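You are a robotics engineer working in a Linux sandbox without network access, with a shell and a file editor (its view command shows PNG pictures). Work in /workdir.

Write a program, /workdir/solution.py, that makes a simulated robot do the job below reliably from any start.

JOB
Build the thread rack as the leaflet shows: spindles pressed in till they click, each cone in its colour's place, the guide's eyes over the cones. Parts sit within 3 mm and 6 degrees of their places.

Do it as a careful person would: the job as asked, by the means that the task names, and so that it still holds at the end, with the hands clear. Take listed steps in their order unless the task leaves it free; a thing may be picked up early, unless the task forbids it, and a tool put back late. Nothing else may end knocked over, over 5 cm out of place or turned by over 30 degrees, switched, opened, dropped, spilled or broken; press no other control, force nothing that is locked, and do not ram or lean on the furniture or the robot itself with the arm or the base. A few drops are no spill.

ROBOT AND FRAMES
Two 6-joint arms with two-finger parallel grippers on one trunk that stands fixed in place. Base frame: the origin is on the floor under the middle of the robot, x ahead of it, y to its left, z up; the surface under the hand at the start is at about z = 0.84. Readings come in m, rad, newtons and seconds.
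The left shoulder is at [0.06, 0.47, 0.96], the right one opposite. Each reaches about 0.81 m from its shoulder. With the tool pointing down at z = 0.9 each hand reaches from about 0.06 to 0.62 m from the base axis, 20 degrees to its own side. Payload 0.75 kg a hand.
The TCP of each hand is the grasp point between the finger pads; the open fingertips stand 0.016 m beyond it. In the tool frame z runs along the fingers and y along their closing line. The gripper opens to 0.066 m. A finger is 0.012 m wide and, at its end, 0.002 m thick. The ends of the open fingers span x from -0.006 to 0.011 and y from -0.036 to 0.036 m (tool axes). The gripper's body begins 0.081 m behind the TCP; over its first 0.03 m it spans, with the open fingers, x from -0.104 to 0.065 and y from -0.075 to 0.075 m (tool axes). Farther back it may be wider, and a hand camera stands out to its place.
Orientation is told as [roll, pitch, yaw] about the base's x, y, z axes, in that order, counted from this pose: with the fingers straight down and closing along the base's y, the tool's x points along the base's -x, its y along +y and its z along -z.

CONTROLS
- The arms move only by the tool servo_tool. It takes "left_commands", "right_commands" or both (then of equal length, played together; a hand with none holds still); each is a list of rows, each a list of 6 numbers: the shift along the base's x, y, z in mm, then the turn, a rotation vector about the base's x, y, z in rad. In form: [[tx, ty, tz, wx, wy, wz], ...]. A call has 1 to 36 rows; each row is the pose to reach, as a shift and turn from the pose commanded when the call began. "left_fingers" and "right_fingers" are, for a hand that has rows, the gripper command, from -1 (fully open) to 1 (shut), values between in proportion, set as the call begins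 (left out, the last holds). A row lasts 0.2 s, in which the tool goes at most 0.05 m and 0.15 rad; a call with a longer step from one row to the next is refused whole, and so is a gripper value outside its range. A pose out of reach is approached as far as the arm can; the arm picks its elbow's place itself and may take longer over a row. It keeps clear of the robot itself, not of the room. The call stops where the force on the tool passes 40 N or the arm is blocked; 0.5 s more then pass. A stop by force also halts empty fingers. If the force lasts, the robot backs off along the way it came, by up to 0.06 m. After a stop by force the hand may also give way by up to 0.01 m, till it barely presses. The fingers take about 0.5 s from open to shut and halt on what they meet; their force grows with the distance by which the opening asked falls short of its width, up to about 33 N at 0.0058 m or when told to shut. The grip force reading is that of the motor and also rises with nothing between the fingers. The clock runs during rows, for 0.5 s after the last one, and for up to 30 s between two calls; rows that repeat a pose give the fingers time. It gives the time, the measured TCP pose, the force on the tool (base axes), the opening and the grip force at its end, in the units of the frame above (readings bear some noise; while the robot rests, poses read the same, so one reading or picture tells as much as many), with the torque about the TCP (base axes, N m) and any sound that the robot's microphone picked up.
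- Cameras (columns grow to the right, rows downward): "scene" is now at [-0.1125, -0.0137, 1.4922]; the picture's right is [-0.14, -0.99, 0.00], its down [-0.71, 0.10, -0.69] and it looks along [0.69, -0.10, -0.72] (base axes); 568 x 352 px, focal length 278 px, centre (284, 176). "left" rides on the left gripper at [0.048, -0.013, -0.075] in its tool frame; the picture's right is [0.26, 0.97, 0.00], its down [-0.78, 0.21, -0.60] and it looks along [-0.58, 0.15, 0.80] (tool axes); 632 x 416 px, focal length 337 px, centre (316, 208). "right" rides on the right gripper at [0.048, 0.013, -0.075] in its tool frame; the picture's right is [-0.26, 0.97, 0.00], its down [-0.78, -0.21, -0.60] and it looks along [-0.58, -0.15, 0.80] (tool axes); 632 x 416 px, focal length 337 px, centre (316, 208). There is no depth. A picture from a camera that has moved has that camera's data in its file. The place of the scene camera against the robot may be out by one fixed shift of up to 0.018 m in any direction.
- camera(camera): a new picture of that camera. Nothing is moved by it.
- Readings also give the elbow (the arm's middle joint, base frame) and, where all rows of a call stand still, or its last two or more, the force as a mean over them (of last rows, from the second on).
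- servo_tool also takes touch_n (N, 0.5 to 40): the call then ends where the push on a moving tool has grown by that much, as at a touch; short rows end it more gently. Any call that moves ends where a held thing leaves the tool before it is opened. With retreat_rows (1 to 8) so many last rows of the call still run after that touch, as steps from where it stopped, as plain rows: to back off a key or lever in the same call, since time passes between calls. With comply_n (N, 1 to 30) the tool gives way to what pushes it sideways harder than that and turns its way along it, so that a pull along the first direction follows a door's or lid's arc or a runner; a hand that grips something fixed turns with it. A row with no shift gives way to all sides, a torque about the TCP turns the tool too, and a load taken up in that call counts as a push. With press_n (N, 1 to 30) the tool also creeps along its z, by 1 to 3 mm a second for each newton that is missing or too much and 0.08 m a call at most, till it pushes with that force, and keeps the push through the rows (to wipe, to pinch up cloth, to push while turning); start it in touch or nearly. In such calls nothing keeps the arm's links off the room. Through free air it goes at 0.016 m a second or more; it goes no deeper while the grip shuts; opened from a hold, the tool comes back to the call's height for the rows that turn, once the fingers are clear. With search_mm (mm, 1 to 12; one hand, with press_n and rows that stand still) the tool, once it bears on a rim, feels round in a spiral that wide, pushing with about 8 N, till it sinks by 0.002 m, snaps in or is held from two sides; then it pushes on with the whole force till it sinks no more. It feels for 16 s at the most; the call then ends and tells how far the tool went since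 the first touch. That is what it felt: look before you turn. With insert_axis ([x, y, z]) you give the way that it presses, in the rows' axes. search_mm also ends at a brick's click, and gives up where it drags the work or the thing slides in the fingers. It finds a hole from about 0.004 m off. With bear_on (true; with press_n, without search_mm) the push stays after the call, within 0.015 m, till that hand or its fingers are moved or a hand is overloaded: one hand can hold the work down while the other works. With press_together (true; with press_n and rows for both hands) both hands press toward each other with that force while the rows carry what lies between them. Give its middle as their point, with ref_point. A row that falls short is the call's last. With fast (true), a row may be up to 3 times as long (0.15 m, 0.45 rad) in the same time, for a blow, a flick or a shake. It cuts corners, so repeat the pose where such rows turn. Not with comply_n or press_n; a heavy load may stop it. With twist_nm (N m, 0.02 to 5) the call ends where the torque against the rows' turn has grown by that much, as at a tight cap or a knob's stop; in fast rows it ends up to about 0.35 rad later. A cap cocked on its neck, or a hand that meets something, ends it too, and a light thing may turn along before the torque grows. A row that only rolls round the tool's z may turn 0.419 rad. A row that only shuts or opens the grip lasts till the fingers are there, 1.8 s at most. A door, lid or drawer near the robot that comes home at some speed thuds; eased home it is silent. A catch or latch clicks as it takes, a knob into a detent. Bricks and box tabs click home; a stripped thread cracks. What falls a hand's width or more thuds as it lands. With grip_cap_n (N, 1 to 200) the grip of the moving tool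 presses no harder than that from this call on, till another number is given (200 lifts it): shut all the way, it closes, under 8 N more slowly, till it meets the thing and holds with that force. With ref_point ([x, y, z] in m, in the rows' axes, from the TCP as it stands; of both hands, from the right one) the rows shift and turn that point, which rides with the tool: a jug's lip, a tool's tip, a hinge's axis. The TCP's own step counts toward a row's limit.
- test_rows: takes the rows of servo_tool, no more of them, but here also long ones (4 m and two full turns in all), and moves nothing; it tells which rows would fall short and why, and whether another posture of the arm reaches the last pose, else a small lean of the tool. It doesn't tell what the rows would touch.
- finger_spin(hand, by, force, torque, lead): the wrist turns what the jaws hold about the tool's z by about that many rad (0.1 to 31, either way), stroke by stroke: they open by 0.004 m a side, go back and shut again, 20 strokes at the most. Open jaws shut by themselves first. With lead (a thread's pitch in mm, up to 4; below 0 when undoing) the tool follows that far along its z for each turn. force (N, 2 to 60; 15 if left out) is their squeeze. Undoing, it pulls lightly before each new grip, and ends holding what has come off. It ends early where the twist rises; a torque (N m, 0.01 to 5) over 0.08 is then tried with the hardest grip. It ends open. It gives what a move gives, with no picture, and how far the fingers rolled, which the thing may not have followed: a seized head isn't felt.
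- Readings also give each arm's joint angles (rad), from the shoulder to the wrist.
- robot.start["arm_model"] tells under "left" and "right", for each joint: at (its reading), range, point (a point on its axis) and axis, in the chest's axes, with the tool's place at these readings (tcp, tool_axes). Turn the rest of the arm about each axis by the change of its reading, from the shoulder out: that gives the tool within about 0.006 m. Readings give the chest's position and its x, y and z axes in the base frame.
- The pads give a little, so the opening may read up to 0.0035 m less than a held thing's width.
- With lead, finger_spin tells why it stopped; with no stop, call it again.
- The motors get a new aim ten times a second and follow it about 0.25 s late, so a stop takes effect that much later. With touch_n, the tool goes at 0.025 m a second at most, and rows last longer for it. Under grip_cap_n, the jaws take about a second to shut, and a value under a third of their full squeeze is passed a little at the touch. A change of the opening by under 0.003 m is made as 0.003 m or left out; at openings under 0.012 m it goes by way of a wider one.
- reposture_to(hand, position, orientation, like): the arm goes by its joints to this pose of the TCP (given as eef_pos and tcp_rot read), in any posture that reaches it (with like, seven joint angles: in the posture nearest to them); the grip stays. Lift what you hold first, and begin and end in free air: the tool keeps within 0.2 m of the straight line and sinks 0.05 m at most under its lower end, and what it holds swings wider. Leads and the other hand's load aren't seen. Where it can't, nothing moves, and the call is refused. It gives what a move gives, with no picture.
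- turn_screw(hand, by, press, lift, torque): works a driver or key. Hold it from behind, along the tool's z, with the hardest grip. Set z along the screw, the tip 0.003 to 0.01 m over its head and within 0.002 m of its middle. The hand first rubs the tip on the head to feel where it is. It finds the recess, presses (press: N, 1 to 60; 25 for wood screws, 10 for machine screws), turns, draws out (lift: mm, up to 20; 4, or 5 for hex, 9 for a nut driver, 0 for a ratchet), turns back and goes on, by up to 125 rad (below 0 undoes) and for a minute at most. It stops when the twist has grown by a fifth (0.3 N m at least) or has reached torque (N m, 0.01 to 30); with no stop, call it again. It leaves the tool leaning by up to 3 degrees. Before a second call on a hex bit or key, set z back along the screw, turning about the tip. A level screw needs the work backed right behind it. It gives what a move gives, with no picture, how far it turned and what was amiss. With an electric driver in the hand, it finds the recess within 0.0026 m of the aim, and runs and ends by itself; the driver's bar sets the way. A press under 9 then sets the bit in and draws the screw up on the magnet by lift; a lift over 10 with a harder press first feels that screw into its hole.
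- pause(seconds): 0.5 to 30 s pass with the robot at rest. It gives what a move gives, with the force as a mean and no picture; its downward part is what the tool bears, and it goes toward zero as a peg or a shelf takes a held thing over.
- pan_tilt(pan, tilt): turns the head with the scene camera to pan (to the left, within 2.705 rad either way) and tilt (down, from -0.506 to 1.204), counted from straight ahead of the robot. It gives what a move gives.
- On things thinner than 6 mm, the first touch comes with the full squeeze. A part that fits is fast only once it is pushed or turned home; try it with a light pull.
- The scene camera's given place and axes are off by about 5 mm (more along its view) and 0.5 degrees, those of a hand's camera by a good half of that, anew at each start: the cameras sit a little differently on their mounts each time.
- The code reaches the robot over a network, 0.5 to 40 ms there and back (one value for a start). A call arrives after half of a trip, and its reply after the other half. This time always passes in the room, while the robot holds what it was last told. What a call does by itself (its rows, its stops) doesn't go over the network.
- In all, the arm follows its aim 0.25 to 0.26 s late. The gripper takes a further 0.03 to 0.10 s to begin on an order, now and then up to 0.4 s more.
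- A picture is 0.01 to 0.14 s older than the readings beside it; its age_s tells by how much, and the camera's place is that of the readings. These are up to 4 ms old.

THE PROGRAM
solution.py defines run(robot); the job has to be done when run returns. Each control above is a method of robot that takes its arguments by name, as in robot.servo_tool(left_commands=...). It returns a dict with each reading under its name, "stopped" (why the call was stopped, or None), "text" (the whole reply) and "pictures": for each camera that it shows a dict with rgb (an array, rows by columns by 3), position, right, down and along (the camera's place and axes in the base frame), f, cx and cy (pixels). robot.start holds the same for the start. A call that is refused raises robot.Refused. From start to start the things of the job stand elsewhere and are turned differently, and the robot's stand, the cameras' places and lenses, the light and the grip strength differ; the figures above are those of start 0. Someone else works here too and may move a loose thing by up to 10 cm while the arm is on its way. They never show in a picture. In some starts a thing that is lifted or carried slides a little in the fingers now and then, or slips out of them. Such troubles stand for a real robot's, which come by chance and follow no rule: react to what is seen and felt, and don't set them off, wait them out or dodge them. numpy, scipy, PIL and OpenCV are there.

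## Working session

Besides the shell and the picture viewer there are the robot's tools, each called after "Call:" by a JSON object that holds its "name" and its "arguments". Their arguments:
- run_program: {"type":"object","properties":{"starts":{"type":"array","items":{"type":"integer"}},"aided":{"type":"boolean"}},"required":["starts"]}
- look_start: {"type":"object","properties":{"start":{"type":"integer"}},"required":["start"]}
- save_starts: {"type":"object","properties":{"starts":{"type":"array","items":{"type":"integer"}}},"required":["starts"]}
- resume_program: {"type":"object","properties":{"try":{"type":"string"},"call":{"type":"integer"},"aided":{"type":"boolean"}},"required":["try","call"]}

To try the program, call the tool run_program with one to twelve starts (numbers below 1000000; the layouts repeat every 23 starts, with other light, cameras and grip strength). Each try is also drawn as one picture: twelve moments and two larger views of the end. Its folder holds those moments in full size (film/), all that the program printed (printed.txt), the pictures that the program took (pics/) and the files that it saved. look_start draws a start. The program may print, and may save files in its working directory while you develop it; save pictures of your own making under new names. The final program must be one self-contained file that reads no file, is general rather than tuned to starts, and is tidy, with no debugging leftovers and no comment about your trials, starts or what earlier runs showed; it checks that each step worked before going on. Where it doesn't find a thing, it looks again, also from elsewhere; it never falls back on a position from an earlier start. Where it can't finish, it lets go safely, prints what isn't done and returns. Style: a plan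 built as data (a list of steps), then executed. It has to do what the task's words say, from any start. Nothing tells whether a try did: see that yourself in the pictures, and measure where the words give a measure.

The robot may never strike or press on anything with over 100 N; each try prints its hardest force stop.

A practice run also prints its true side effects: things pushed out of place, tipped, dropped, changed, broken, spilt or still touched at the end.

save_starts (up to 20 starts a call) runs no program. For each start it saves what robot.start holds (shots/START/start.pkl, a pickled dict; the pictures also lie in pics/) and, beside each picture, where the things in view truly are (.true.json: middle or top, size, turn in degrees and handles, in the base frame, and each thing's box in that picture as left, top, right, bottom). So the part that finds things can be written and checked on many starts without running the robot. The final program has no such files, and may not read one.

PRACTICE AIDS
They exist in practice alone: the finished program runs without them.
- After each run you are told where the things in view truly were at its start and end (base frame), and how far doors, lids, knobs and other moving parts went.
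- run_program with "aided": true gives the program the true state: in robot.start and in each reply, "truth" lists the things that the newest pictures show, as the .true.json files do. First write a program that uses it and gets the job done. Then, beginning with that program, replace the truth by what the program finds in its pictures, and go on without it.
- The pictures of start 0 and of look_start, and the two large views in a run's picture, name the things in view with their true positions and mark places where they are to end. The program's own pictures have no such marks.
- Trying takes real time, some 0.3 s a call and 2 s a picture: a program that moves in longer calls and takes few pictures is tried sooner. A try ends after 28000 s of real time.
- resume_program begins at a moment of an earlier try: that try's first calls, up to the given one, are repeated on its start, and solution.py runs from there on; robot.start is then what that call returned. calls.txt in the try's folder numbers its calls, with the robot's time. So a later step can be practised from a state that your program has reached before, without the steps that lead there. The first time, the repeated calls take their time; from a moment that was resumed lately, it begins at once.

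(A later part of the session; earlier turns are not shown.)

```bash
cd /workdir; cat src/h_lookout.py
```

```text
# ---------------------------------------------------------------------------
# Looking round the cell, and finding things in it
# ---------------------------------------------------------------------------
FOUND_RATINGS = (0.65, 0.45)
SEARCH_AREA = np.array([[0.2, -0.85], [0.8, 0.65]])
SWEEP = [(x, y) for y in (0, 200, -200, 420, -420) for x in (-80, 130)]
GRID = 2 * MM
MAT_SPOTS = np.array(list(itertools.product(range(-135, 136, 18), range(-345, 346, 23), [0]))) * MM
RESTING_DOUBT = doubts((8, 8, 0.3), (0.3, 0.3, 10))
TIPPED_DOUBT = doubts((8, 8, 4), (12, 12, 10))
PERCHED_DOUBT = doubts(9, 12)
PERCHES = (8 * MM, 18 * MM)
SLID_DOUBT = doubts((3, 0.5, 3), (2, 4, 2))


class Lookout(Cell):
    """Keeps the belief up to what the three cameras show."""

    def __init__(self, robot):
        super().__init__(robot)
        self.head = Body(self.belief, "scene")
        self.fingers = [finger for arm in self.arms for finger in arm.fingers.values()]
        self.disproved, self.casts = [], {}

    def blockers(self, view, *without):
        """All that may hide things in a view, as (shape, pose, margin)."""
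        limbs = [(*solid, 8 * MM) for arm in self.arms if arm is not view.arm for solid in arm.solids()[:-2]]
        return limbs + [(b.shape, b.pose, b.rim) for b in self.located + self.fingers if b not in without]

    def balance(self, view):
        """Takes the colour cast out of a picture, going by the mat."""
        points = apply(self.board.pose, MAT_SPOTS)
        points = points[view.unhidden(points, self.blockers(view, self.board))]
        columns, rows = view.project(points).round().astype(int).T
        if len(rows) >= 30:
            self.casts[view.camera] = np.median(view.tints[rows, columns], 0) - MAT_TINT
        view.tints -= self.casts.get(view.camera, 0)

    def snapshot(self, arm):
        camera = arm.camera if arm else self.head
        picture = self.robot.camera(camera=camera.name)["pictures"][camera.name]
        if camera.offset is None:
            axes = Rotation.from_matrix(np.c_[picture["right"], picture["down"], picture["along"]]).as_matrix()
            camera.put(pose(picture["position"], axes), doubts(10, 0.5))
        return View(picture, camera, arm)

    def study(self, view, bodies, fresh=()):
        """Fits bodies to a picture; view.sights tells how well each was seen."""
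        view.sights.update(Observation(view, bodies, self.blockers(view, *bodies)).refine(fresh))

    def look(self, arm=None, wanted=None):
        """Takes a picture with a hand's camera or, with no arm, the head's, and brings the belief up to it.
        Shiny rods often show badly, so only a wanted one can be missed."""
        view = self.snapshot(arm)
        self.study(view, self.placed + (self.fingers if arm else []))
        self.balance(view)
        loose = [thing for thing in self.placed if thing.kind.loose and not thing.mounted
                 and thing.parent not in self.arms and (thing is wanted or thing.missing or not thing.kind.rod)]
        doubted = [thing for thing in loose if thing.known and view.misses(thing, 0.6) and view.sees(thing)]
        for thing in loose:
            self.review(view, thing)
        self.disproved += [(thing.kind, thing.middle) for thing in loose if arm and view.misses(thing)]
        self.seek(view)
        for thing in doubted:
            thing.missing = False
        for thing in self.located if arm else ():
            thing.seen_close |= view.sees(thing, 0.6)
            if thing.parent is None and thing.right_way_round < math.inf and view.sees(thing):
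                self.compare_ends(view, thing)
        return view

    def review(self, view, thing):
        """Notes whether a thing is missing from its place, or back in it."""
        needed = 0.45 if thing.kind.rod else 0.6
        if not thing.missing:
            thing.missing = view.misses(thing, needed)
        elif view.sees(thing, needed) and not self.is_phantom(view, thing.kind, thing.middle):
            thing.missing = False
        elif view.arm and thing.parent and view.shows(view.project(thing.middle)):
            self.seek_above(view, thing)
        if thing.missing and thing.lost_at is None:
            thing.lost_at = thing.middle

    def compare_ends(self, view, thing):
        """Takes a lying rod to be the other way round once the pictures, most of all the close ones, speak for it."""
        other_way = thing.kind.end_for_end(thing.pose)
        this, other = (self.try_guess(view, thing, where, PERCHED_DOUBT / 4)[0] for where in (thing.pose, other_way))
        thing.right_way_round += (this - other) / norm(thing.middle - view.camera.pose[:3, 3]) ** 2
        if thing.right_way_round < 0:
            thing.right_way_round *= -1
            thing.put(other_way, PERCHED_DOUBT / 3, about=pose(thing.middle))
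            self.study(view, [thing], [thing])

    def vantage(self, arm, points, distances, steepness, obstacles):
        """Joint angles from which a hand's camera sees most of these points, at about this angle from above."""
        target, mount = points.mean(0), inverse(arm.pose) @ arm.camera.pose
        outward = heading(target - arm.shoulder)
        tools = []
        for distance, aside, tilt in itertools.product(distances, range(-75, 76, 15), range(5, 111, 10)):
            axes = grip_axes(outward + aside * DEG, tilt * DEG)
            tools.append(pose(target - axes @ apply(mount, unit([0, -0.22, 1]) * distance), axes))
        tools = np.array(tools)
        q = arm.angles_for(tools)
        tools, q = tools[joint_room(q) > 0.05], q[joint_room(q) > 0.05]
        eyes = tools @ mount
        sight = target - eyes[:, :3, 3]
        cost = (np.abs(np.arccos(-unit(sight)[:, Z]) - steepness) + 4 * np.abs(norm(sight) - distances[0])
                + 0.08 * norm(q - arm.q))
        best = []
        for batch in np.array_split(np.argsort(cost), 4):
            if len(best) < 20 and len(batch):
                room = clearance(arm, q[batch], WIDEST, obstacles)
                cost[batch] += 100 * np.maximum(TRAVEL_ROOM - 2 * MM - room, 0)
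                best = sorted([*best, *batch[room > 12 * MM]], key=cost.__getitem__)[:30]
        for i in best:
            local = apply(inverse(eyes[i]), points)
            hidden = (np.abs(local[:, :2]) > local[:, 2:] * [0.88, 0.56]).any(1)
            for shape, where in obstacles + arm.solids(q[i], WIDEST)[-2:]:
                back = inverse(where)
                hidden |= shape.hides(apply(back, points), apply(back, eyes[i, :3, 3]), 0)
            cost[i] += 3 * hidden.mean()
        return q[min(best, key=cost.__getitem__)] if best else None

    def inspect(self, arm, spot, steepness, wanted=None):
        """Looks at a spot with a hand's camera. Returns the view, or None if the hand cannot get there."""
        q = self.vantage(arm, np.atleast_2d(spot), (0.3, 0.24, 0.36), steepness, self.obstacles())
        if q is None:
            return None
        self.make_way(arm, q, WIDEST)
        path = self.route(arm, q, WIDEST)
        if path is None:
            return None
        arm.follow(path, WIDEST)
        return self.look(arm, wanted)

    def find_board(self, view):
        """Locates the board by its mat."""
        xs, ys = (np.arange(*ends, 4 * MM) for ends in SEARCH_AREA.T)
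        ground = np.dstack([*np.meshgrid(xs, ys, indexing="ij"), np.full((len(xs), len(ys)), BOARD_TOP)])
        for tint in MAT_IN_ANY_LIGHT:
            mat = cv2.remap(view.likeness(tint), view.project(ground).astype(np.float32), None, cv2.INTER_LINEAR) > 0.2
            labels, count = ndimage.label(ndimage.binary_opening(ndimage.binary_closing(mat, None, 2), None, 2))
            for label in range(1, count + 1):
                centre, sides, angle = cv2.minAreaRect((ground[labels == label, :2] / MM).astype(np.float32))
                if norm(np.sort(sides) * MM - 2 * BOARD_HALF) < 0.06:
                    yaw = wrap(angle * DEG + (sides[0] > sides[1]) * math.pi / 2, math.pi)
                    where = pose([*np.array(centre) * MM, BOARD_TOP], rot(Z, yaw))
                    self.board.put(where, doubts((50, 50, 0.2), (0.05, 0.05, 3)))
                    return True
        return False

    def resting(self, shape, rotation, spot):
        """How a shape rests with its middle over a spot, perhaps tipped over an edge, and the doubts of that pose."""
        points, height, deviations = (shape.skin - shape.middle) @ rotation.T, TABLE, RESTING_DOUBT
        for floor in self.located:
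            if floor.kind.floor and floor.shape is not shape:
                far_corner, back = floor.shape.solids[0].corners.max(0), inverse(floor.pose)
                top = floor.pose[Z, 3] + far_corner[Z]
                low = np.vstack([np.zeros(3), points[points[:, Z] <= points[:, Z].min() + abs(top - height)]])
                outside = (np.abs(apply(back, low + [*spot[:2], top])) - far_corner)[:, :2].max(1)
                if outside[0] < 0:
                    height = top
                elif outside.min() < -2 * MM:
                    outward = -unit(low[outside < 0].mean(0) * [1, 1, 0])
                    span = (low @ outward).max() - (low[outside < 0] @ outward).max()
                    tip = turn(np.cross(UP, outward) * math.atan2(top - height, span))
                    rotation, points = tip @ rotation, points @ tip.T
                if outside[0] > -8 * MM and outside.min() < 6 * MM:
                    deviations = TIPPED_DOUBT
        return pose([*spot[:2], height - points[:, Z].min()] - rotation @ shape.middle, rotation), deviations

    def uncovered(self, view, points):
        """Which points of a grid a view shows, if the floors are taken to hide nothing."""
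        return view.unhidden(points, self.blockers(view, *[thing for thing in self.things if thing.kind.floor]))

    def floor_numbers(self, view, points):
        """Numbers the points by the bare floor that a view shows behind each, well inside its edges; else 0."""
        numbers = np.zeros(len(points), int)
        blockers = self.blockers(view) + [(t.shape, t.pose, 0) for t in self.placed if t.missing and not t.kind.rod]
        floors = [(BARE_TABLE, self.board.pose)] + [(t.shape, t.pose) for t in self.located if t.kind.floor]
        for number, (shape, where) in enumerate(floors, 1):
            slab = shape.solids[0].corners
            behind = view.point_at(view.project(points), where[Z, 3] + slab[:, Z].max() + 2.5 * MM)
            local = apply(inverse(where), behind)
            inside = (np.minimum(local - slab.min(0), slab.max(0) - local)[:, :2] > 5 * MM).all(1)
            inside[inside] = view.unhidden(behind[inside], blockers)
            numbers[inside] = number
        return numbers * (unit(view.camera.pose[:3, 3] - points)[:, Z] > 0.5)

    def seeds(self, view, kind):
        """(pixel, stances, worth) where a thing of this kind may be: its colour is there, or a rod stands out."""
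        def over_the_grid(measure):
            coarse = points[::2, ::2]
            values = measure(view, coarse.reshape(-1, 3)).reshape(coarse.shape[:2])
            return values.repeat(2, 0).repeat(2, 1)[:len(ys), :len(xs)]

        xs, ys = (np.arange(*ends, GRID) for ends in kind.area.T)
        height, size = kind.anchor[Z] if kind.stances else kind.girth / 2, kind.girth / GRID
        points = apply(self.board.pose, np.dstack([*np.meshgrid(xs, ys), np.full((len(ys), len(xs)), height)]))
        pixels = view.project(points).astype(np.float32)
        if kind.stances:
            shown = over_the_grid(self.uncovered)
            likeness = cv2.remap(view.likeness(kind.tint), pixels, None, cv2.INTER_LINEAR) * shown
            blobs = cv2.GaussianBlur(likeness, (0, 0), size / 4) - 0.6 * cv2.GaussianBlur(likeness, (0, 0), size)
            return [(pixels[spot], kind.stances, 1.0) for spot in peaks(blobs, 0.08, size, 9)]
        floors = over_the_grid(self.floor_numbers)
        marked = standing_out(cv2.remap(view.tints, pixels, None, cv2.INTER_LINEAR), floors, size)
        scores, headings = rod_scores(marked, kind.shape.height / GRID, size)
        headings = (headings + heading(self.board.pose[:3, X])) / DEG
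        return [(pixels[spot], turned(90, [headings[spot]]), min(1, scores[spot] / 0.55))
                for spot in peaks(scores, 0.3, 0.4 * kind.shape.height / GRID, 4)]

    def guesses(self, view, kind):
        """(rating, pose, doubts, worth of the seed) for a thing of this kind at each seed, the best first."""
        shape, found = kind.shape, []
        own_fingers = [(*solid, 1 * MM) for solid in view.arm.solids()[-2:]] if view.arm else []

        def placed(pixel, rotation):
            height = BOARD_TOP + kind.anchor[Z] * abs(rotation[Z, Z])
            for _ in range(3):
                middle = view.point_at(pixel, height) + rotation @ (shape.middle - kind.anchor)
                where, deviations = self.resting(shape, rotation, middle)
                height = apply(where, kind.anchor)[Z]
            return where, deviations

        def slid(pixel, rotation, repeats):
            before, _ = placed(pixel, rotation)
            pixels, normals, depth, _ = view.lay_out(view.trace(shape, before, own_fingers), before)
            if len(pixels) < 12:
                return 0.0, before, RESTING_DOUBT
            reach = int(0.7 * view.focal * min(shape.size, 2 * kind.girth) / depth.mean()) + 2
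            score, shift = view.slide(pixels, normals, reach)[0]
            where, deviations = placed(pixel + shift, rotation)
            if repeats and norm(gap(before, where)[3:]) > 4 * DEG:
                return slid(pixel + shift, rotation, repeats - 1)
            return score * kind.plausibility(view, where), where, deviations

        for seed, stances, worth in self.seeds(view, kind):
            rated = sorted((slid(seed, rotation, 1) for rotation in stances), key=lambda guess: -guess[0])
            found += [(score * worth, where, deviations, worth) for score, where, deviations in rated[:3] if score > 0]
        return sorted(found, key=lambda guess: -guess[0])

    def try_guess(self, view, thing, where, deviations, holder=None, reaches=NEAR_REACHES):
        """Fits a thing from a guessed pose and rates the fit; the belief is left as it was."""
        kept = self.belief.value.copy(), self.belief.cov.copy(), dict(vars(thing))
        blockers = self.blockers(view, thing)
        self.belief.cov[:] = 0
        thing.put(where, deviations, holder, holder.pose if holder else pose(apply(where, thing.shape.middle)))
        support, count = Observation(view, [thing], blockers).refine([thing], reaches)[thing]
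        where = thing.pose
        self.belief.value, self.belief.cov, thing.__dict__ = kept
        return support * min(1, count / 25), where

    def is_phantom(self, view, kind, middle):
        """Whether the head sees a thing where a hand's camera has found none."""
        return not view.arm and any(kind is other and norm(middle - spot) < 20 * MM for other, spot in self.disproved)

    def credibility(self, view, kind, where):
        """What a fit's rating is worth: by its colour, by how much of it shows, and by whether it can be there."""
        shape, middle = kind.shape, apply(where, kind.shape.middle)
        body = apply(where, np.vstack([shape.skin, kind.anchor]))
        if min(other.shape.distance(apply(inverse(other.pose), body)).min() for other in self.located) < -4.5 * MM:
            return 0.0
        taken = any(other.kind is kind and norm(other.middle - middle) < 0.7 * kind.girth for other in self.located)
        if taken or body[:, Z].min() < TABLE - 4 * MM or self.is_phantom(view, kind, middle):
            return 0.0
        shown, whole = (len(view.trace(shape, where, blockers).points) for blockers in (self.blockers(view), []))
        return kind.plausibility(view, where) * min(1.0, 0.45 + 0.7 * shown / max(whole, 1))

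    def improve(self, view, thing, support, where):
        """Tries poses near a middling fit, since the thing may be perched on something."""
        middle = pose(thing.shape.middle)
        for _ in range(8):
            if 0.35 < support < 0.8:
                guess = where @ middle @ small_move(self.dice.normal(0, PERCHED_DOUBT / 2)) @ inverse(middle)
                tried = self.try_guess(view, thing, guess, PERCHED_DOUBT, reaches=WIDE_REACHES)
                support, where = max((support, where), tried, key=lambda fit: fit[0])
        return support, where

    def candidates(self, view, lost):
        """(rating, pose, doubts) of fits for lost things of one kind, the best first. They are likelier near
        where they were lost. A hand's camera also tries them perched on something."""
        def nearness(where):
            middle = apply(where, thing.shape.middle)
            distances = [0 if t.lost_at is None else norm((middle - t.lost_at)[:2]) for t in lost]
            return np.interp(min(distances), [0.12, 0.25], [1, 0.8 if thing.kind.tint else 0.6])

        def rated(support, where, deviations, worth):
            rating = support * worth * nearness(where) * self.credibility(view, thing.kind, where)
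            return rating, where, deviations, support, worth

        found, thing = [], lost[0]
        may_perch = view.arm and thing.kind.grips
        guesses = sorted(self.guesses(view, thing.kind), key=lambda guess: -guess[0] * nearness(guess[1]))
        for _, guess, deviations, worth in guesses[:2 * len(lost) + 3]:
            support, where = self.try_guess(view, thing, guess, deviations)
            found.append(rated(support, where, deviations, worth))
            sight = view.camera.pose[:3, 3] - apply(guess, thing.shape.middle)
            for height in PERCHES if may_perch and support < 0.75 else ():
                perched = moved(guess, sight * height / sight[Z])
                support, where = self.try_guess(view, thing, perched, PERCHED_DOUBT, reaches=WIDE_REACHES)
                found.append(rated(support - 0.1, where, PERCHED_DOUBT, worth))
        for rating, where, _, support, worth in sorted(found, key=lambda fit: -fit[0])[:2] if may_perch else ():
            if rating > 0.3:
                support, where = self.improve(view, thing, support, where)
                found.append(rated(support - 0.1, where, PERCHED_DOUBT, worth))
        return [fit[:3] for fit in sorted(found, key=lambda fit: -fit[0])]

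    def seek(self, view):
        """Seeks all lost things in a picture, first the plain ones, which may hide part of the others."""
        kinds = dict.fromkeys(thing.kind for thing in self.things if thing.kind.loose)
        for needed, kind in itertools.product(FOUND_RATINGS, kinds):
            lost = [thing for thing in self.things if thing.kind is kind and not thing.known and not thing.mounted]
            for rating, where, deviations in self.candidates(view, lost) if lost else ():
                if not lost or rating < needed or not self.credibility(view, kind, where):
                    continue
                middle = apply(where, kind.shape.middle)
                thing = min(lost, key=lambda t: 0.2 if t.offset is None else norm(t.middle - middle))
                if not view.sees(thing) or rating > view.sights[thing][0] * kind.plausibility(view, thing.pose) + 0.08:
                    lost.remove(thing)
                    self.note_find(view, thing, where, deviations)

    def note_find(self, view, thing, where, deviations):
        """Takes a thing to be at a new pose. A rod that lies much as it did is the same way round as it was."""
        if thing.kind.rod:
            along = where[:3, Z] @ thing.pose[:3, Z]
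            where = thing.kind.end_for_end(where) if along < 0 else where
            thing.right_way_round = thing.right_way_round if abs(along) > 0.7 else 0.0
        thing.put(where, deviations * [4, 4, 1, 1, 1, 1], about=pose(apply(where, thing.shape.middle)))
        thing.seen_close = False
        self.study(view, [thing], [thing])

    def seek_above(self, view, thing):
        """Finds a thing that is not in its seat because it has stuck on the way down."""
        tried = [self.try_guess(view, thing, lifted(thing.pose, height), PERCHED_DOUBT, reaches=WIDE_REACHES)
                 for height in np.arange(0, thing.depth + 10 * MM, 5 * MM)]
        best = sorted(tried, key=lambda fit: -fit[0])[:3]
        support, where = max((self.improve(view, thing, *fit) for fit in best), key=lambda fit: fit[0])
        if support > 0.7 and norm((apply(where, thing.shape.middle) - thing.middle)[:2]) < 12 * MM:
            thing.depth = max(0.0, thing.depth - where[Z, 3] + thing.pose[Z, 3])
            thing.put(where, PERCHED_DOUBT / 2, thing.parent, pose(apply(where, thing.shape.middle)))
            self.study(view, [thing], [thing])

    def swung_poses(self, view, arm, start):
        """(score, pose) for the thing in a hand, swung about the line on which the fingers close."""
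        thing, blockers, plane = arm.held, self.blockers(view, arm.held), arm.pose[:3, [X, Z]]
        for angle in range(-30, 31, 3):
            where = arm.pose @ pose(rotation=rot(Y, angle * DEG)) @ inverse(arm.pose) @ start
            pixels, normals, _, rates = view.lay_out(view.trace(thing.shape, where, blockers), where)
            if len(pixels) >= 12:
                slopes = rates[..., :3].mean(0) @ plane
                for score, shift in view.slide(pixels, normals, 45, 1)[:2]:
                    slid = plane @ np.linalg.solve(slopes.T @ slopes + 600 ** 2 * np.eye(2), slopes.T @ shift)
                    yield score - 4 * norm(slid), moved(where, slid)

    def sunk_poses(self, view, arm, start):
        """(score, pose) for the thing in a hand, slid along its own axis."""
        thing, blockers = arm.held, self.blockers(view, arm.held)
        poses, scores = [start @ pose(UP * height) for height in np.arange(-45, 30, 1.0) * MM], []
        for where in poses:
            pixels, normals, _, _ = view.lay_out(view.trace(thing.shape, where, blockers), where)
            offsets, clear = view.nearest_edges(pixels, normals, 3) if len(pixels) else (0, 0)
            scores.append(np.sum(clear * np.exp(-0.5 * (offsets / 2.5) ** 2) - 0.4))
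        return [(scores[i], poses[i]) for i in np.flatnonzero(scores == ndimage.maximum_filter1d(scores, 5))]

    def refit_held(self, view, arm, gripped):
        """Finds a thing anew that may have slid or swung in the fingers from this pose in the tool's axes."""
        def evidence(where):
            trace = view.trace(thing.shape, where, self.blockers(view, thing))
            return (view.support(trace, where) - 0.4) * min(len(trace.points), 150)

        thing = arm.held
        for poses, needed in ((self.sunk_poses, 0.65), (self.swung_poses, 0.65), (self.sunk_poses, 0.9)):
            if view.misses(thing, needed):
                start = arm.pose @ gripped if needed < 0.9 else thing.pose
                guesses = sorted(poses(view, arm, start), key=lambda guess: -guess[0])[:4]
                tried = [self.try_guess(view, thing, where, SLID_DOUBT, arm, WIDE_REACHES) for _, where in guesses]
                support, where = max(tried, key=lambda fit: evidence(fit[1]), default=(0, None))
                if support > max(0.45, view.sights[thing][0] + 0.03) and evidence(where) > evidence(thing.pose) + 6:
                    thing.put(where, SLID_DOUBT, arm, arm.pose)
                    self.study(view, [thing], [thing])

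    def turn_head(self, pan, tilt):
        self.robot.pan_tilt(pan=pan, tilt=tilt)
        self.head.offset = None

    def inspect_in_turn(self, sights, enough, wanted=None):
        """Looks at one (spot, steepness) after another with the nearest hand that gets there, till it is enough."""
        for spot, steepness in sights:
            for arm in sorted(self.arms, key=lambda arm: norm(spot - arm.shoulder)):
                if enough():
                    return
                if not arm.held and self.inspect(arm, spot, steepness, wanted):
                    break

    def search(self, things):
        """Looks for lost things from one place after another, till one of them is found."""
        for arm in self.arms:
            self.park(arm)
        self.look()
        sights = list(itertools.product([t.lost_at for t in things if t.lost_at is not None], (0.2, 0.6)))
        sights += [(apply(self.board.pose, np.array([x, y, 20]) * MM), 0.3) for x, y in SWEEP]
        self.inspect_in_turn(sights, lambda: any(thing.known for thing in things))

    def make_sure_of(self, thing):
        """Finds a thing, and has a hand's camera bear out what only the head has seen."""
        for _ in range(2):
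            if not thing.known:
                self.search([thing])
            if thing.known:
                self.inspect_in_turn([(thing.middle, 0.2), (thing.middle, 0.6)],
                                     lambda: thing.seen_close or not thing.known, thing)
            if thing.known or thing.offset is None:
                return
```

```bash
cd /workdir; cat src/j_planner.py src/l_job.py
```

```text
# ---------------------------------------------------------------------------
# Choosing arms and grips that take a thing from where it is to its seat
# ---------------------------------------------------------------------------
STANDOFF = 55 * MM
HOVER = 20 * MM
DETOUR_COST = 5.0
FAILURE_COST = 2.5
STEADY_ELBOW = 0.65


@dataclasses.dataclass(frozen=True)
class Seat:
    """A thing's place in the axes of its host, how far it slides down to it, how well it must be aimed,
    and the forces to press it home with. A host that `tips` may be left leaning in its own seat."""
    host: Thing
    offset: np.ndarray
    depth: float
    play: float
    forces: tuple = ()
    clicks: bool = False
    tips: bool = False

    @property
    def pose(self):
        return self.host.pose @ self.offset

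    def off_plumb(self, thing):
        """The level shift that brings a thing to where this seat is when the host stands upright."""
        return ((self.host.parent.pose @ self.host.offset @ self.offset) - thing.pose)[:3, 3] * [1, 1, 0]


class Station:
    """A pose at which an arm grips or lets go of a thing, and what each hold costs there.
    The fingers may come close to the ground, but keep away from the other obstacles.
    A stretched arm moves too roughly for the close fit of a rod."""

    def __init__(self, arm, thing, holds, where, rise, ground, others, failures):
        self.arm, self.thing, self.holds, self.rise, self.others, self.known = arm, thing, holds, rise, others, {}
        kind = thing.kind
        self.ground, self.slack = ground + [(kind.shape, where)], 1.0 if len(holds) == 1 else 0.0
        self.tools = tools = where @ kind.turns @ np.array([hold.pose for hold in holds])[:, None]
        self.q = q = arm.angles_for([tools, backed(tools, STANDOFF / 2.5), backed(tools, STANDOFF),
                                     pose(UP * rise) @ tools])
        room, sweep = joint_room(q).min(0), np.abs(q - q[0]).max((0, -1))
        self.costs = (6 * np.maximum(0.3 - room, 0) + 4 * np.abs(tools[..., Z, Y]) + sweep
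                      + 0.25 * np.abs(q[0, ..., 3]) + 0.1 * np.abs(q[0, ..., 5]))
        if kind.rod and rise > HOVER:
            self.costs += 25 * np.maximum(STEADY_ELBOW - q[3, ..., 2], 0)
        for failed in failures:
            self.costs += FAILURE_COST * (norm(q[0] - failed) < 0.4)
        self.costs[(room < 0.05 - 0.06 * self.slack) | (sweep > 1.1 + 0.2 * self.slack)] = np.inf
        self.bounds = self.costs.min(1)

    def best(self, index):
        """Cost and tool pose of the best way round to use a hold."""
        if index not in self.known:
            usable = np.argsort(self.costs[index])[:max(1, np.isfinite(self.costs[index]).sum())]
            q, opening = self.q[:, index, usable], self.holds[index].grip.opening * MM
            low = clearance(self.arm, q[:3].reshape(-1, 6), opening, self.ground).reshape(3, -1).min(0)
            room = clearance(self.arm, q.reshape(-1, 6), opening, self.others).reshape(4, -1).min(0)
            costs = self.costs[index, usable] + 200 * np.maximum(15 * MM - room, 0)
            costs += (1 - self.slack) * 500 * np.maximum(1 * MM - low, 0)
            costs[(low < -(1 + 4 * self.slack) * MM) | (room < (2 - 3 * self.slack) * MM)] = np.inf
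            self.known[index] = costs.min(), self.tools[index, usable[costs.argmin()]]
        return self.known[index]


class InHand:
    """Stands for the station at which a thing was gripped, once it is in the hand."""
    bounds = np.zeros(1)

    def __init__(self, arm):
        self.arm, self.thing, self.holds = arm, arm.held, [Hold(inverse(arm.held.pose) @ arm.pose, arm.grip, 0.0)]

    def best(self, _):
        return 0.0, self.arm.pose


@dataclasses.dataclass
class Leg:
    """One arm carries a thing from one station to the next."""
    cost: float
    source: Station
    target: Station
    index: int

    @property
    def arm(self):
        return self.source.arm

    @property
    def hold(self):
        return self.source.holds[self.index]

    @property
    def end(self):
        """The thing's pose at the target, turned as the hand will have it."""
        return self.target.best(self.index)[1] @ inverse(self.hold.pose)


def cheapest_leg(source, target, giving=(False,)):
    """The leg with the hold that suits both stations best."""
    own = np.array([hold.cost if hold.grip.gives in giving else np.inf for hold in source.holds])
    bounds, best = own + source.bounds + target.bounds, Leg(np.inf, source, target, 0)
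    for index in np.argsort(bounds):
        if bounds[index] >= best.cost:
            break
        cost = own[index] + source.best(index)[0]
        if cost < best.cost and cost + target.best(index)[0] < best.cost:
            best = Leg(cost + target.best(index)[0], source, target, index)
    return best


def cost_of(legs):
    return sum(leg.cost for leg in legs) + DETOUR_COST * (len(legs) - 1)


def cheapest(legs):
    return min(legs, key=lambda leg: leg.cost)


class Planner(Lookout):
    """Weighs the ways to a seat: with one hand, from hand to hand, or by way of a free spot."""

    def __init__(self, robot):
        super().__init__(robot)
        self.failures = {arm: [] for arm in self.arms}

    def station(self, arm, thing, where, rise, holds=None, extra=(), without=None):
        floors = [other for other in self.placed if other.kind.floor or other is thing.parent]
        ground = self.furniture[:2] + [(floor.shape, floor.pose) for floor in floors]
        others = self.obstacles(thing, without, *floors)[2:] + list(extra)
        return Station(arm, thing, holds or thing.kind.holds, where, rise, ground, others, self.failures[arm])

    def sources(self, thing, without=None):
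        """Where each arm would get a thing from."""
        if thing.parent in self.arms:
            return [InHand(thing.parent)]
        rise = HOVER + (thing.depth if thing.parent else 10 * MM)
        return [self.station(arm, thing, thing.pose, rise, without=without) for arm in self.arms]

    def leg_to(self, thing, sources, where, rise, giving=(False,)):
        return cheapest(cheapest_leg(source, self.station(source.arm, thing, where, rise, source.holds), giving)
                        for source in sources)

    def free_spots(self, thing, shunned=None):
        """Poses in which a thing could rest with room round it, well apart, those best in reach first."""
        grid = np.array(list(itertools.product(range(-132, 121, 12), range(-516, 517, 12), [0]))) * MM
        spots, found, chosen = apply(self.board.pose, grid), [], []
        reach = np.max([norm(spots[:, :2] - arm.shoulder[:2]) for arm in self.arms], axis=0)
        for rotation in thing.kind.rests:
            skin = (thinned(thing.shape.skin, 12 * MM) - thing.shape.middle) @ rotation.T
            points = (spots[:, None] + skin - UP * skin[:, Z].min()).reshape(-1, 3)
            room = np.min([other.shape.distance(apply(inverse(other.pose), points)).reshape(len(spots), -1).min(1)
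                           for other in self.placed if other not in (thing, self.board)], axis=0)
            inside = (BOARD_HALF - np.abs(grid[:, None, :2] + skin[:, :2])).min(2)
            on_mat = inside > 0
            usable = (room > 7 * MM) & ((on_mat.mean(1) > 0.8) | ~on_mat.any(1) & (np.abs(grid[:, Y]) > 0.43))
            usable &= (grid[:, X] + skin[:, X].min() > TABLE_AREA[0, X] + 0.02)
            costs = reach + 4 * np.maximum(30 * MM - room, 0) + 2 * np.maximum(25 * MM - np.abs(inside).min(1), 0)
            if shunned is not None:
                costs += 3 * np.maximum(0.2 - norm(spots - shunned), 0)
            found += [(costs[i], spots[i], rotation) for i in np.flatnonzero(usable)]
        for _, spot, rotation in sorted(found, key=lambda entry: entry[0]):
            apart = (15 + len(chosen)) * MM
            if all(norm(spot - other) > apart for other, turned in chosen if turned is rotation):
                chosen.append((spot, rotation))
        return [self.resting(thing.shape, rotation, spot)[0] for spot, rotation in chosen]

    def relays(self, thing, sources, targets):
        """Ways on which the thing is set down and gripped anew."""
        count = 0
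        for spot in self.free_spots(thing):
            first = self.leg_to(thing, sources, spot, HOVER, (False, True))
            if first.cost < np.inf:
                middles = [self.station(arm, thing, spot, HOVER) for arm in self.arms]
                legs = [first, cheapest(map(cheapest_leg, middles, targets))]
                if thing.kind.grips[-1].gives and legs[1].cost > DETOUR_COST + 2:
                    legs = min([legs] + [[first] + way for way in self.handovers(thing, middles, targets)], key=cost_of)
                yield legs
                count += cost_of(legs) < np.inf
                if count == 5:
                    return

    def handovers(self, thing, sources, targets):
        """Ways on which one hand passes the thing to the other in the air."""
        sources = [source for source in sources
                   if any(hold.grip.gives and source.bounds[i] < np.inf for i, hold in enumerate(source.holds))]
        for source, x, y, yaw in itertools.product(sources, (0.38, 0.46), (-0.06, 0.06), (-45, 0, 45)):
            meeting = pose((x, y, 1.06 - thing.shape.height / 2.5), rot(Z, yaw * DEG))
            first = self.leg_to(thing, [source], meeting, 0, (True,))
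            if first.cost < np.inf:
                q = first.arm.angles_for(first.target.best(first.index)[1])
                yield [first, self.takeover(thing, first.arm, q, first.end, targets)]

    def takeover(self, thing, giver, q, where, targets):
        """The leg of the hand that takes a thing over from a giver whose joints stand at q."""
        taken = self.station(giver.partner, thing, where, 0, extra=giver.solids(q, 34 * MM))
        return cheapest_leg(taken, targets[self.arms.index(giver.partner)])

    def targets(self, thing, seat):
        return [self.station(arm, thing, seat.pose, seat.depth + HOVER) for arm in self.arms]

    def plan_legs(self, things, seat, without=None):
        """The cheapest way to take one of these things to a seat, if need be as though another were not there."""
        sources = {thing: self.sources(thing, without) for thing in things}
        ways = [[self.leg_to(thing, sources[thing], seat.pose, seat.depth + HOVER)] for thing in things]
        for detours in (self.handovers, self.relays):
            if min(map(cost_of, ways)) > DETOUR_COST + (2 if len(ways) == len(things) else 12):
                ways += [way for thing in things for way in detours(thing, sources[thing], self.targets(thing, seat))]
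        return min(ways, key=cost_of)
# ---------------------------------------------------------------------------
# The job
# ---------------------------------------------------------------------------
HEAD_TURNS = [(-0.1, 0.9), (-0.1, 0.8), (0.1, 1.0), (-0.3, 0.9), (0.3, 0.85)]
TRIES = 6
SURVEY_SPOTS = [((0, 250), 0.2), ((-50, 420), 0.1), ((30, 60), 0.5)]


@dataclasses.dataclass(frozen=True)
class Step:
    part: str
    place: str


KIT = ([("base", BASE_KIND, 1)] + [(colour + " cone", kind, 1) for colour, kind in CONE_KINDS.items()]
       + [("pad", PAD_KIND, 3), ("holder", HOLDER_KIND, 3), ("spindle", SPINDLE_KIND, 3),
          ("guide", GUIDE_KIND, 1), ("mast", MAST_KIND, 1)])
PLAN = ([Step("spindle", place) for place in ("right", "middle", "left")]
        + [Step("pad", place) for place in ("right", "middle", "left")]
        + [Step("holder", place) for place in ("left", "middle", "right")]
        + [Step("red cone", "left"), Step("yellow cone", "middle"), Step("blue cone", "right"),
           Step("mast", "socket"), Step("guide", "socket")])


def at(x, y, z=0):
    return pose(np.array([x, y, z]) * MM)


class Job(Handler):
    """The kit, and how far the plan has got."""

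    def __init__(self, robot):
        super().__init__(robot)
        for name, kind, count in KIT:
            for _ in range(count):
                self.add(name, kind)
        self.stands = [self.add("stand", Kind(shape)) for shape in (STAND, STAND, STAND, MAST_BLOCK)]
        (self.base,), (self.mast,), self.done = self.named("base"), self.named("mast"), {}

    def named(self, name):
        return [thing for thing in self.things if thing.name == name]

    def map_table(self, view):
        """Locates the stands on the board, with the parts in them, and then all the loose parts."""
        standing = self.named("spindle") + [self.mast]
        for stand, part, place in zip(self.stands, standing, STAND_PLACES + [MAST_BLOCK_PLACE]):
            stand.put(self.board.pose @ at(*place), doubts(0.1, 0.1), self.board)
            part.put(stand.pose, doubts(0.2, 0.5), stand)
            part.depth = stand.shape.height
        self.study(view, self.located, [self.board])
        self.furniture[1:] = [(TABLE_TOP, self.board.pose), (LEAFLET, self.board.pose)]
        self.balance(view)
        self.seek(view)

    def survey(self):
        """Finds all parts with the head, and then looks at them with both hands, which also calibrates these."""
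        for arm in self.arms:
            arm.reset_aim()
            arm.follow(joint_path(arm, [arm.q, arm.q + [0, -0.25, 0, 0, 0, 0]]))
            self.park(arm)
        for pan, tilt in HEAD_TURNS:
            self.turn_head(pan, tilt)
            view = self.snapshot(None)
            if self.find_board(view):
                break
        else:
            raise Trouble("the kit's board is not in sight")
        self.map_table(view)
        for arm in self.arms:
            for (x, y), steepness in SURVEY_SPOTS:
                self.inspect(arm, apply(self.board.pose, np.array([x, y * arm.side, 20]) * MM), steepness)
        for thing in self.things:
            if thing.kind.stances:
                self.make_sure_of(thing)

    def seat(self, step):
        """Where the part of a step belongs."""
        if step.part == "spindle":
            return Seat(self.base, at(*HOLE_PLACES[step.place], 3), 15 * MM, 1 * MM, tuple(range(8, 37, 3)), True)
        if step.part == "mast":
            return Seat(self.base, at(*SOCKET_PLACE, 18), 26 * MM, 1.2 * MM, (6, 10))
        if step.part == "guide":
            return Seat(self.mast, at(0, 0, 180.5), 19.5 * MM, 1.5 * MM, (6,), tips=True)
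        height = 15 if step.part == "pad" else 24
        return Seat(self.done[Step("spindle", step.place)], at(0, 0, height), (90 - height) * MM,
                    (3 if "cone" in step.part else 1.5) * MM)

    def carry_out(self, step):
        """Mounts one part, trying anew after a mishap."""
        seat = self.seat(step)
        things = [thing for thing in self.named(step.part) if not thing.mounted]
        self.failures = {arm: [] for arm in self.arms}
        self.board.loosen(NUDGED_DOUBT / 4)
        for tries_left in range(TRIES)[::-1]:
            try:
                self.look()
                for thing in things:
                    if not thing.known:
                        self.make_sure_of(thing)
                home = [thing for thing in things if self.is_seated(thing, seat)]
                thing = home[0] if home else self.mount(things, seat)
                if seat.tips:
                    self.straighten(thing, seat)
                self.done[step], thing.mounted = thing, True
                return
            except Trouble as trouble:
                print(f"{step.part}, {step.place}: {trouble}")
                self.recover([seat] + [Seat(stand, pose(), stand.shape.height, 0) for stand in self.stands])
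                if not tries_left:
                    raise

    def finish(self):
        """Sets down what the hands still hold, and takes them away from the work."""
        for arm in self.arms:
            with contextlib.suppress(Trouble, self.robot.Refused):
                if arm.held:
                    self.put_aside(arm.held)
        for arm in self.arms * 2:
            with contextlib.suppress(Trouble, self.robot.Refused):
                self.park(arm)


def run(robot):
    job = Job(robot)
    try:
        job.survey()
        for step in PLAN:
            job.carry_out(step)
    except (Trouble, robot.Refused) as trouble:
        print(f"Giving up: {trouble}")
    job.finish()
    undone = [f"{step.part} ({step.place})" for step in PLAN if step not in job.done]
    print("Not done: " + ", ".join(undone) if undone else "The thread rack is built.")
```

```bash
cd /workdir; cat src/k_handler.py
```

```text
# ---------------------------------------------------------------------------
# Picking things up and putting them in place
# ---------------------------------------------------------------------------
GRIPPED_DOUBT = doubts((2, 0.5, 2), (1.5, 3, 1.5))
CREEP_DOUBT = doubts((0.4, 0.1, 0.4), (0.2, 0.6, 0.2))
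KNOCKED_DOUBT = doubts((1, 0.2, 1), (0.6, 2, 0.6))
NUDGED_DOUBT = doubts((1.5, 1.5, 0.2), (0.3, 0.3, 1))
SEATED_DOUBT = doubts((0.7, 0.7, 4), (1, 1, 1))
CLICKED_DOUBT = doubts(0.2, 0.3)
LEANING_DOUBT = doubts(0.4, 1.2)
FEELING_ROUND = [np.zeros(3)] + [rot(Z, 2.4 * i)[:, X] * 0.55 * math.sqrt(i) for i in range(1, 10)]


class Handler(Planner):
    """Carries out the planner's ways, and checks each move by sight and feel."""

    def grasp(self, thing, leg):
        """Closes the fingers on a thing, after two looks at it. Tells whether it was still where it had been."""
        arm, grip, planned, middle = leg.arm, leg.hold.grip, thing.pose, thing.middle
        hold, opening = inverse(planned) @ leg.source.best(leg.index)[1], grip.opening * MM
        ends = arm.reachable([backed(planned @ hold, STANDOFF), planned @ hold])
        self.failures[arm].append(ends[1])
        self.make_way(arm, ends, opening)
        self.travel(arm, ends[0], opening)
        arm.way_out = backed(planned @ hold, STANDOFF)
        if thing.parent is None:
            thing.loosen(NUDGED_DOUBT, pose(middle))
        for distance in (18 * MM, None):
            self.look(arm, thing)
            swung = norm(gap(planned, thing.pose)[3:]) > 15 * DEG
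            if not thing.known or norm(thing.middle - middle) > 12 * MM or swung:
                self.failures[arm].pop()
                self.back_out(arm)
                return False
            if distance:
                arm.slide(backed(thing.pose @ hold, distance))
        goal = lifted(thing.pose @ hold, -grip.dip * MM)
        if not arm.glide(goal, 6 * MM):
            raise Trouble(f"the fingers did not get round the {thing.name}")
        arm.settle(goal, np.array([2, 2, 1.3]) * MM)
        arm.grip = grip
        arm.set_fingers(0)
        if not -6 < arm.width / MM - grip.width < 3:
            thing.missing = thing.parent not in self.arms
            raise Trouble(f"the fingers did not close on the {thing.name}")
        miss = gap(np.eye(4), inverse(arm.pose) @ thing.pose @ hold) * [1, 0, 1, 0, 1, 0]
        thing.put(arm.pose @ small_move(miss) @ inverse(hold), GRIPPED_DOUBT, arm, arm.pose)
        arm.held, thing.mounted, thing.lost_at = thing, False, None
        self.failures[arm].pop()
        return True

    def pick(self, thing, leg):
        """Grips a thing and takes it up."""
        arm, host, stood = leg.arm, thing.parent, thing.pose
        if self.grasp(thing, leg):
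            gripped = arm.tool(arm.planned)
            arm.way_out = lifted(gripped, leg.source.rise)
            if not arm.glide(lifted(arm.way_out, -HOVER), 10 * MM):
                arm.glide(gripped, 5 * MM)
                self.let_go(arm, stood, SEATED_DOUBT, host)
                thing.may_move = host is not self.base
                raise Trouble(f"the {thing.name} is fast")
            self.back_out(arm)
            self.check(arm, arm)

    def back_out(self, arm):
        """Returns from close work to free air."""
        goal, arm.way_out = arm.way_out, None
        if goal is not None:
            arm.slide(goal)

    def let_go(self, arm, where, deviations, parent=None, about=None):
        """Opens the fingers on a thing that stays at this pose, and draws them away."""
        thing, arm.held = arm.held, None
        thing.put(where, deviations, parent, about)
        self.open_and_leave(arm)

    def open_and_leave(self, arm):
        arm.way_out = backed(arm.tool(arm.planned), STANDOFF)
        arm.set_fingers(arm.grip.opening * MM)
        self.back_out(arm)

    def watch(self, arm, points, poses):
        """Brings the other hand's camera to where it sees these points while the arm works at these poses.
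        Returns that hand, or None, which leaves the watching to the head."""
        observer = arm.partner
        busy = [solid for q in arm.angles_for(poses) for solid in arm.solids(q, WIDEST)]
        q = self.vantage(observer, points, (0.17, 0.21, 0.26, 0.32, 0.4), 62 * DEG, self.obstacles() + busy)
        path = None if q is None else self.route(observer, q, WIDEST)
        if path is None:
            return None
        observer.follow(path, WIDEST)
        return observer

    def check(self, arm, *eyes):
        """Looks at the thing in a hand."""
        thing = arm.held
        if not arm.gripping:
            raise Trouble(f"the {thing.name} has slipped out of the fingers")
        thing.loosen(CREEP_DOUBT, arm.pose)
        for eye in eyes:
            gripped, view = inverse(arm.pose) @ thing.pose, self.look(eye)
            if eye:
                self.refit_held(view, arm, gripped)

    def carrying(self, arm, where):
        """The tool's pose that brings the thing in the hand to this pose."""
        return where @ inverse(arm.held.pose) @ arm.pose

    def carry(self, arm, where, *later):
        """Takes the thing in a hand to a pose, with the other arm clear of it and of the later poses of the tool."""
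        self.make_way(arm, arm.angles_for([self.carrying(arm, where), *later]), WIDEST)
        self.travel(arm, arm.reachable(self.carrying(arm, where)))

    def set_down(self, arm, where):
        self.carry(arm, lifted(where, HOVER), self.carrying(arm, where))
        self.check(arm, arm)
        arm.way_out = self.carrying(arm, lifted(where, HOVER))
        arm.glide(self.carrying(arm, lifted(where, -1 * MM)), 5 * MM)
        middle = arm.held.middle
        self.let_go(arm, *self.resting(arm.held.shape, where[:3, :3], middle), about=pose(middle))
        self.look(arm)

    def hand_over(self, giver, where, seat):
        """Holds a thing out at this pose, where the other hand takes it."""
        thing = giver.held
        self.carry(giver, where)
        self.check(giver, giver)
        leg = self.takeover(thing, giver, giver.q, thing.pose, self.targets(thing, seat))
        if leg.cost == np.inf:
            self.failures[giver].append(giver.q)
            raise Trouble(f"the {thing.name} cannot be handed over")
        if self.grasp(thing, leg):
            giver.held = leg.arm.way_out = None
            self.open_and_leave(giver)
            self.check(leg.arm, leg.arm)

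    def fetch(self, things, seat):
        """Gets one of these things into a hand that can mount it. Returns the arm, and the seat turned to suit it."""
        for _ in range(10):
            held = [thing for thing in things if thing.parent in self.arms]
            for needed in ([seat.host], things):
                if not any(thing.known for thing in needed):
                    self.search(needed)
                if not any(thing.known for thing in needed):
                    raise Trouble(f"the {needed[0].name} is nowhere to be seen")
            legs = self.plan_legs([thing for thing in held or things if thing.known], seat)
            leg, thing = legs[0], legs[0].source.thing
            if cost_of(legs) == np.inf:
                self.clear_the_way(thing, seat)
            elif not held:
                self.pick(thing, leg)
            elif len(legs) == 1:
                return leg.arm, dataclasses.replace(seat, offset=inverse(seat.host.pose) @ leg.end)
            elif leg.target.rise:
                self.set_down(leg.arm, leg.end)
            else:
                self.hand_over(leg.arm, leg.end, seat)
        raise Trouble(f"the {things[0].name} could not be fetched")

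    def clear_the_way(self, thing, seat):
        """Moves a loose part aside that keeps the hands from a thing."""
        loose = [other for other in self.located if other.kind.grips and not other.mounted and other is not thing]
        for other in sorted(loose, key=lambda other: norm(other.middle - thing.middle) - other.shape.height)[:3]:
            if thing.parent not in self.arms and cost_of(self.plan_legs([thing], seat, other)) < np.inf:
                return self.put_aside(other, thing.middle)
        if thing.parent not in self.arms:
            thing.seen_close = False
            self.make_sure_of(thing)
        raise Trouble(f"no hand can take the {thing.name} to its place")

    def put_aside(self, thing, shunned=None):
        """Sets a thing down in a free spot, from where it can be taken again."""
        for _ in range(3):
            sources, legs = self.sources(thing), []
            for spot in self.free_spots(thing, shunned):
                legs.append(self.leg_to(thing, sources, spot, HOVER, (False, True)))
                if sum(leg.cost < np.inf for leg in legs) == 4:
                    break
            if not legs or cheapest(legs).cost == np.inf:
                break
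            leg = cheapest(legs)
            if leg.arm.held is thing:
                return self.set_down(leg.arm, leg.end)
            self.pick(thing, leg)
        raise Trouble(f"the {thing.name} cannot be put aside")

    def enter(self, arm, seat):
        """Lines the thing in a hand up over its seat and lets it in a little way. Returns the watching arm."""
        def tool(height, aside=0):
            return self.carrying(arm, moved(seat.pose, UP * (seat.depth + height) + aside))

        def confirm():
            change = gap(poses[0], tool(HOVER))
            if not seat.host.known or norm(change[:3]) > 15 * MM or norm(change[3:]) > 9 * DEG:
                raise Trouble(f"the {thing.name} or its place has moved")

        thing, poses = arm.held, [tool(HOVER), tool(-seat.depth), backed(tool(-seat.depth), STANDOFF)]
        self.carry(arm, lifted(seat.pose, seat.depth + HOVER), *poses)
        self.failures[arm].append(arm.q)
        mouth, entry = lifted(seat.pose, seat.depth)[:3, 3], min(14 * MM, 0.55 * seat.depth)
        observer = self.watch(arm, mouth + np.outer([2, 10, 20, 35], UP) * MM, poses)
        self.check(arm, arm, observer)
        arm.heard = ""
        for aside in np.array(FEELING_ROUND) * seat.play:
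            confirm()
            arm.way_out = tool(HOVER)
            arm.glide(tool(8 * MM, aside), 4.5 * MM)
            self.check(arm, observer)
            confirm()
            arm.glide(tool(2.5 * MM, aside), 2.5 * MM)
            arm.settle(tool(2.5 * MM, aside), np.array([0.7 * seat.play, 0.7 * seat.play, 5 * MM]))
            went_down = arm.glide(tool(-entry, aside), 2.7 * MM)
            if arm.clicked:
                return observer
            if went_down:
                thing.loosen(KNOCKED_DOUBT, arm.pose)
                self.check(arm, arm, observer)
                foot = apply(inverse(seat.pose), thing.pose[:3, 3])
                if foot[Z] < seat.depth - 0.5 * entry and norm(foot[:2]) < 2 * seat.play + 1.5 * MM:
                    return observer
            arm.glide(tool(HOVER), 6 * MM)
            thing.loosen(KNOCKED_DOUBT, arm.pose)
            self.check(arm, arm, observer)
        raise Trouble(f"the {thing.name} does not go in")

    def press(self, arm, seat):
        """Pushes the thing in a hand down, harder and harder, till it snaps in or slides in the fingers."""
        tool = self.carrying(arm, seat.pose)
        for force in seat.forces:
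            if arm.clicked or arm.pose[Z, 3] < tool[Z, 3] - 4 * MM:
                break
            arm.push(tool, seat.pose[:3, 3], force)
        if seat.forces:
            arm.push(tool, seat.pose[:3, 3], 4)

    def mount(self, things, seat):
        """Fetches one of these things and puts it in its seat. Returns the thing."""
        arm, turned_seat = self.fetch(things, seat)
        thing, observer = arm.held, self.enter(arm, turned_seat)
        if not arm.clicked:
            arm.glide(self.carrying(arm, lifted(turned_seat.pose, 1 * MM)), 7 * MM)
        self.press(arm, turned_seat)
        self.leave_in_seat(arm, seat, observer)
        return thing

    def leave_in_seat(self, arm, seat, observer):
        """Lets go of a thing that is down in its seat, and makes sure that it stays there."""
        thing, host = arm.held, seat.host
        if seat.tips:
            toward_its_weight = -0.7 * MM * seat.pose[:3, X]
            arm.settle(moved(arm.pose, seat.off_plumb(thing) + toward_its_weight), np.array([0.6, 0.6, 5]) * MM)
            host.put(host.parent.pose @ host.offset, LEANING_DOUBT, host.parent)
        for covered in self.things:
            covered.may_move &= not (covered.mounted and (covered.parent is host or covered is host))
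        thing.depth, thing.mounted, thing.may_move = seat.depth, True, not (seat.clicks and arm.clicked)
        self.let_go(arm, seat.pose, SEATED_DOUBT if thing.may_move else CLICKED_DOUBT, host)
        self.base.loosen(NUDGED_DOUBT / 2)
        views = [self.look(observer), self.look(arm)]
        thing.mounted, thing.missing = False, thing.may_move and not any(view.sees(thing) for view in views)
        if not self.is_seated(thing, seat):
            raise Trouble(f"the {thing.name} has not gone home")

    def straighten(self, thing, seat):
        """Grips a thing in its seat again, as long as the host under it leans."""
        for _ in range(3):
            if norm(seat.off_plumb(thing)) < 2 * MM:
                return
            leg = self.leg_to(thing, self.sources(thing), thing.pose, 0)
            if leg.cost < np.inf and self.grasp(thing, leg):
                leg.arm.way_out = lifted(leg.arm.pose, leg.source.rise)
                self.check(leg.arm, leg.arm)
                self.leave_in_seat(leg.arm, seat, None)
        if norm(seat.off_plumb(thing)) > 3 * MM:
            raise Trouble(f"the {seat.host.name} leans")

    @staticmethod
    def is_seated(thing, seat):
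        if thing.missing or thing.offset is None or isinstance(thing.parent, Arm) or (seat.clicks and thing.may_move):
            return False
        return norm(thing.pose[:3, 3] - seat.pose[:3, 3]) < 3 * MM and lean(inverse(seat.pose) @ thing.pose) < 5 * DEG

    def recover(self, seats):
        """Gets the hands into free air after a mishap, and notes what they have lost."""
        for arm in self.arms:
            if arm.held and not arm.gripping:
                self.note_fall(arm, seats)
            with contextlib.suppress(Trouble):
                if arm.way_out is not None and not arm.held and arm.grip and arm.width < (arm.grip.opening - 3) * MM:
                    arm.set_fingers(arm.grip.opening * MM)
                self.back_out(arm)
            arm.reset_aim()

    def note_fall(self, arm, seats):
        """Takes a thing that has left a hand to be straight below, perhaps in one of these seats, till it is seen."""
        thing, arm.held = arm.held, None
        seat = min(seats, key=lambda seat: norm((thing.pose[:3, 3] - seat.pose[:3, 3])[:2]))
        if norm((thing.pose[:3, 3] - seat.pose[:3, 3])[:2]) < 6 * MM:
            thing.put(seat.pose, SEATED_DOUBT, seat.host)
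            thing.depth = seat.depth
        else:
            thing.put(*self.resting(thing.shape, rot(Z, heading(thing.pose[:3, X])), thing.middle))
        thing.missing, thing.lost_at = True, thing.middle
        self.robot.pause(seconds=2)
```

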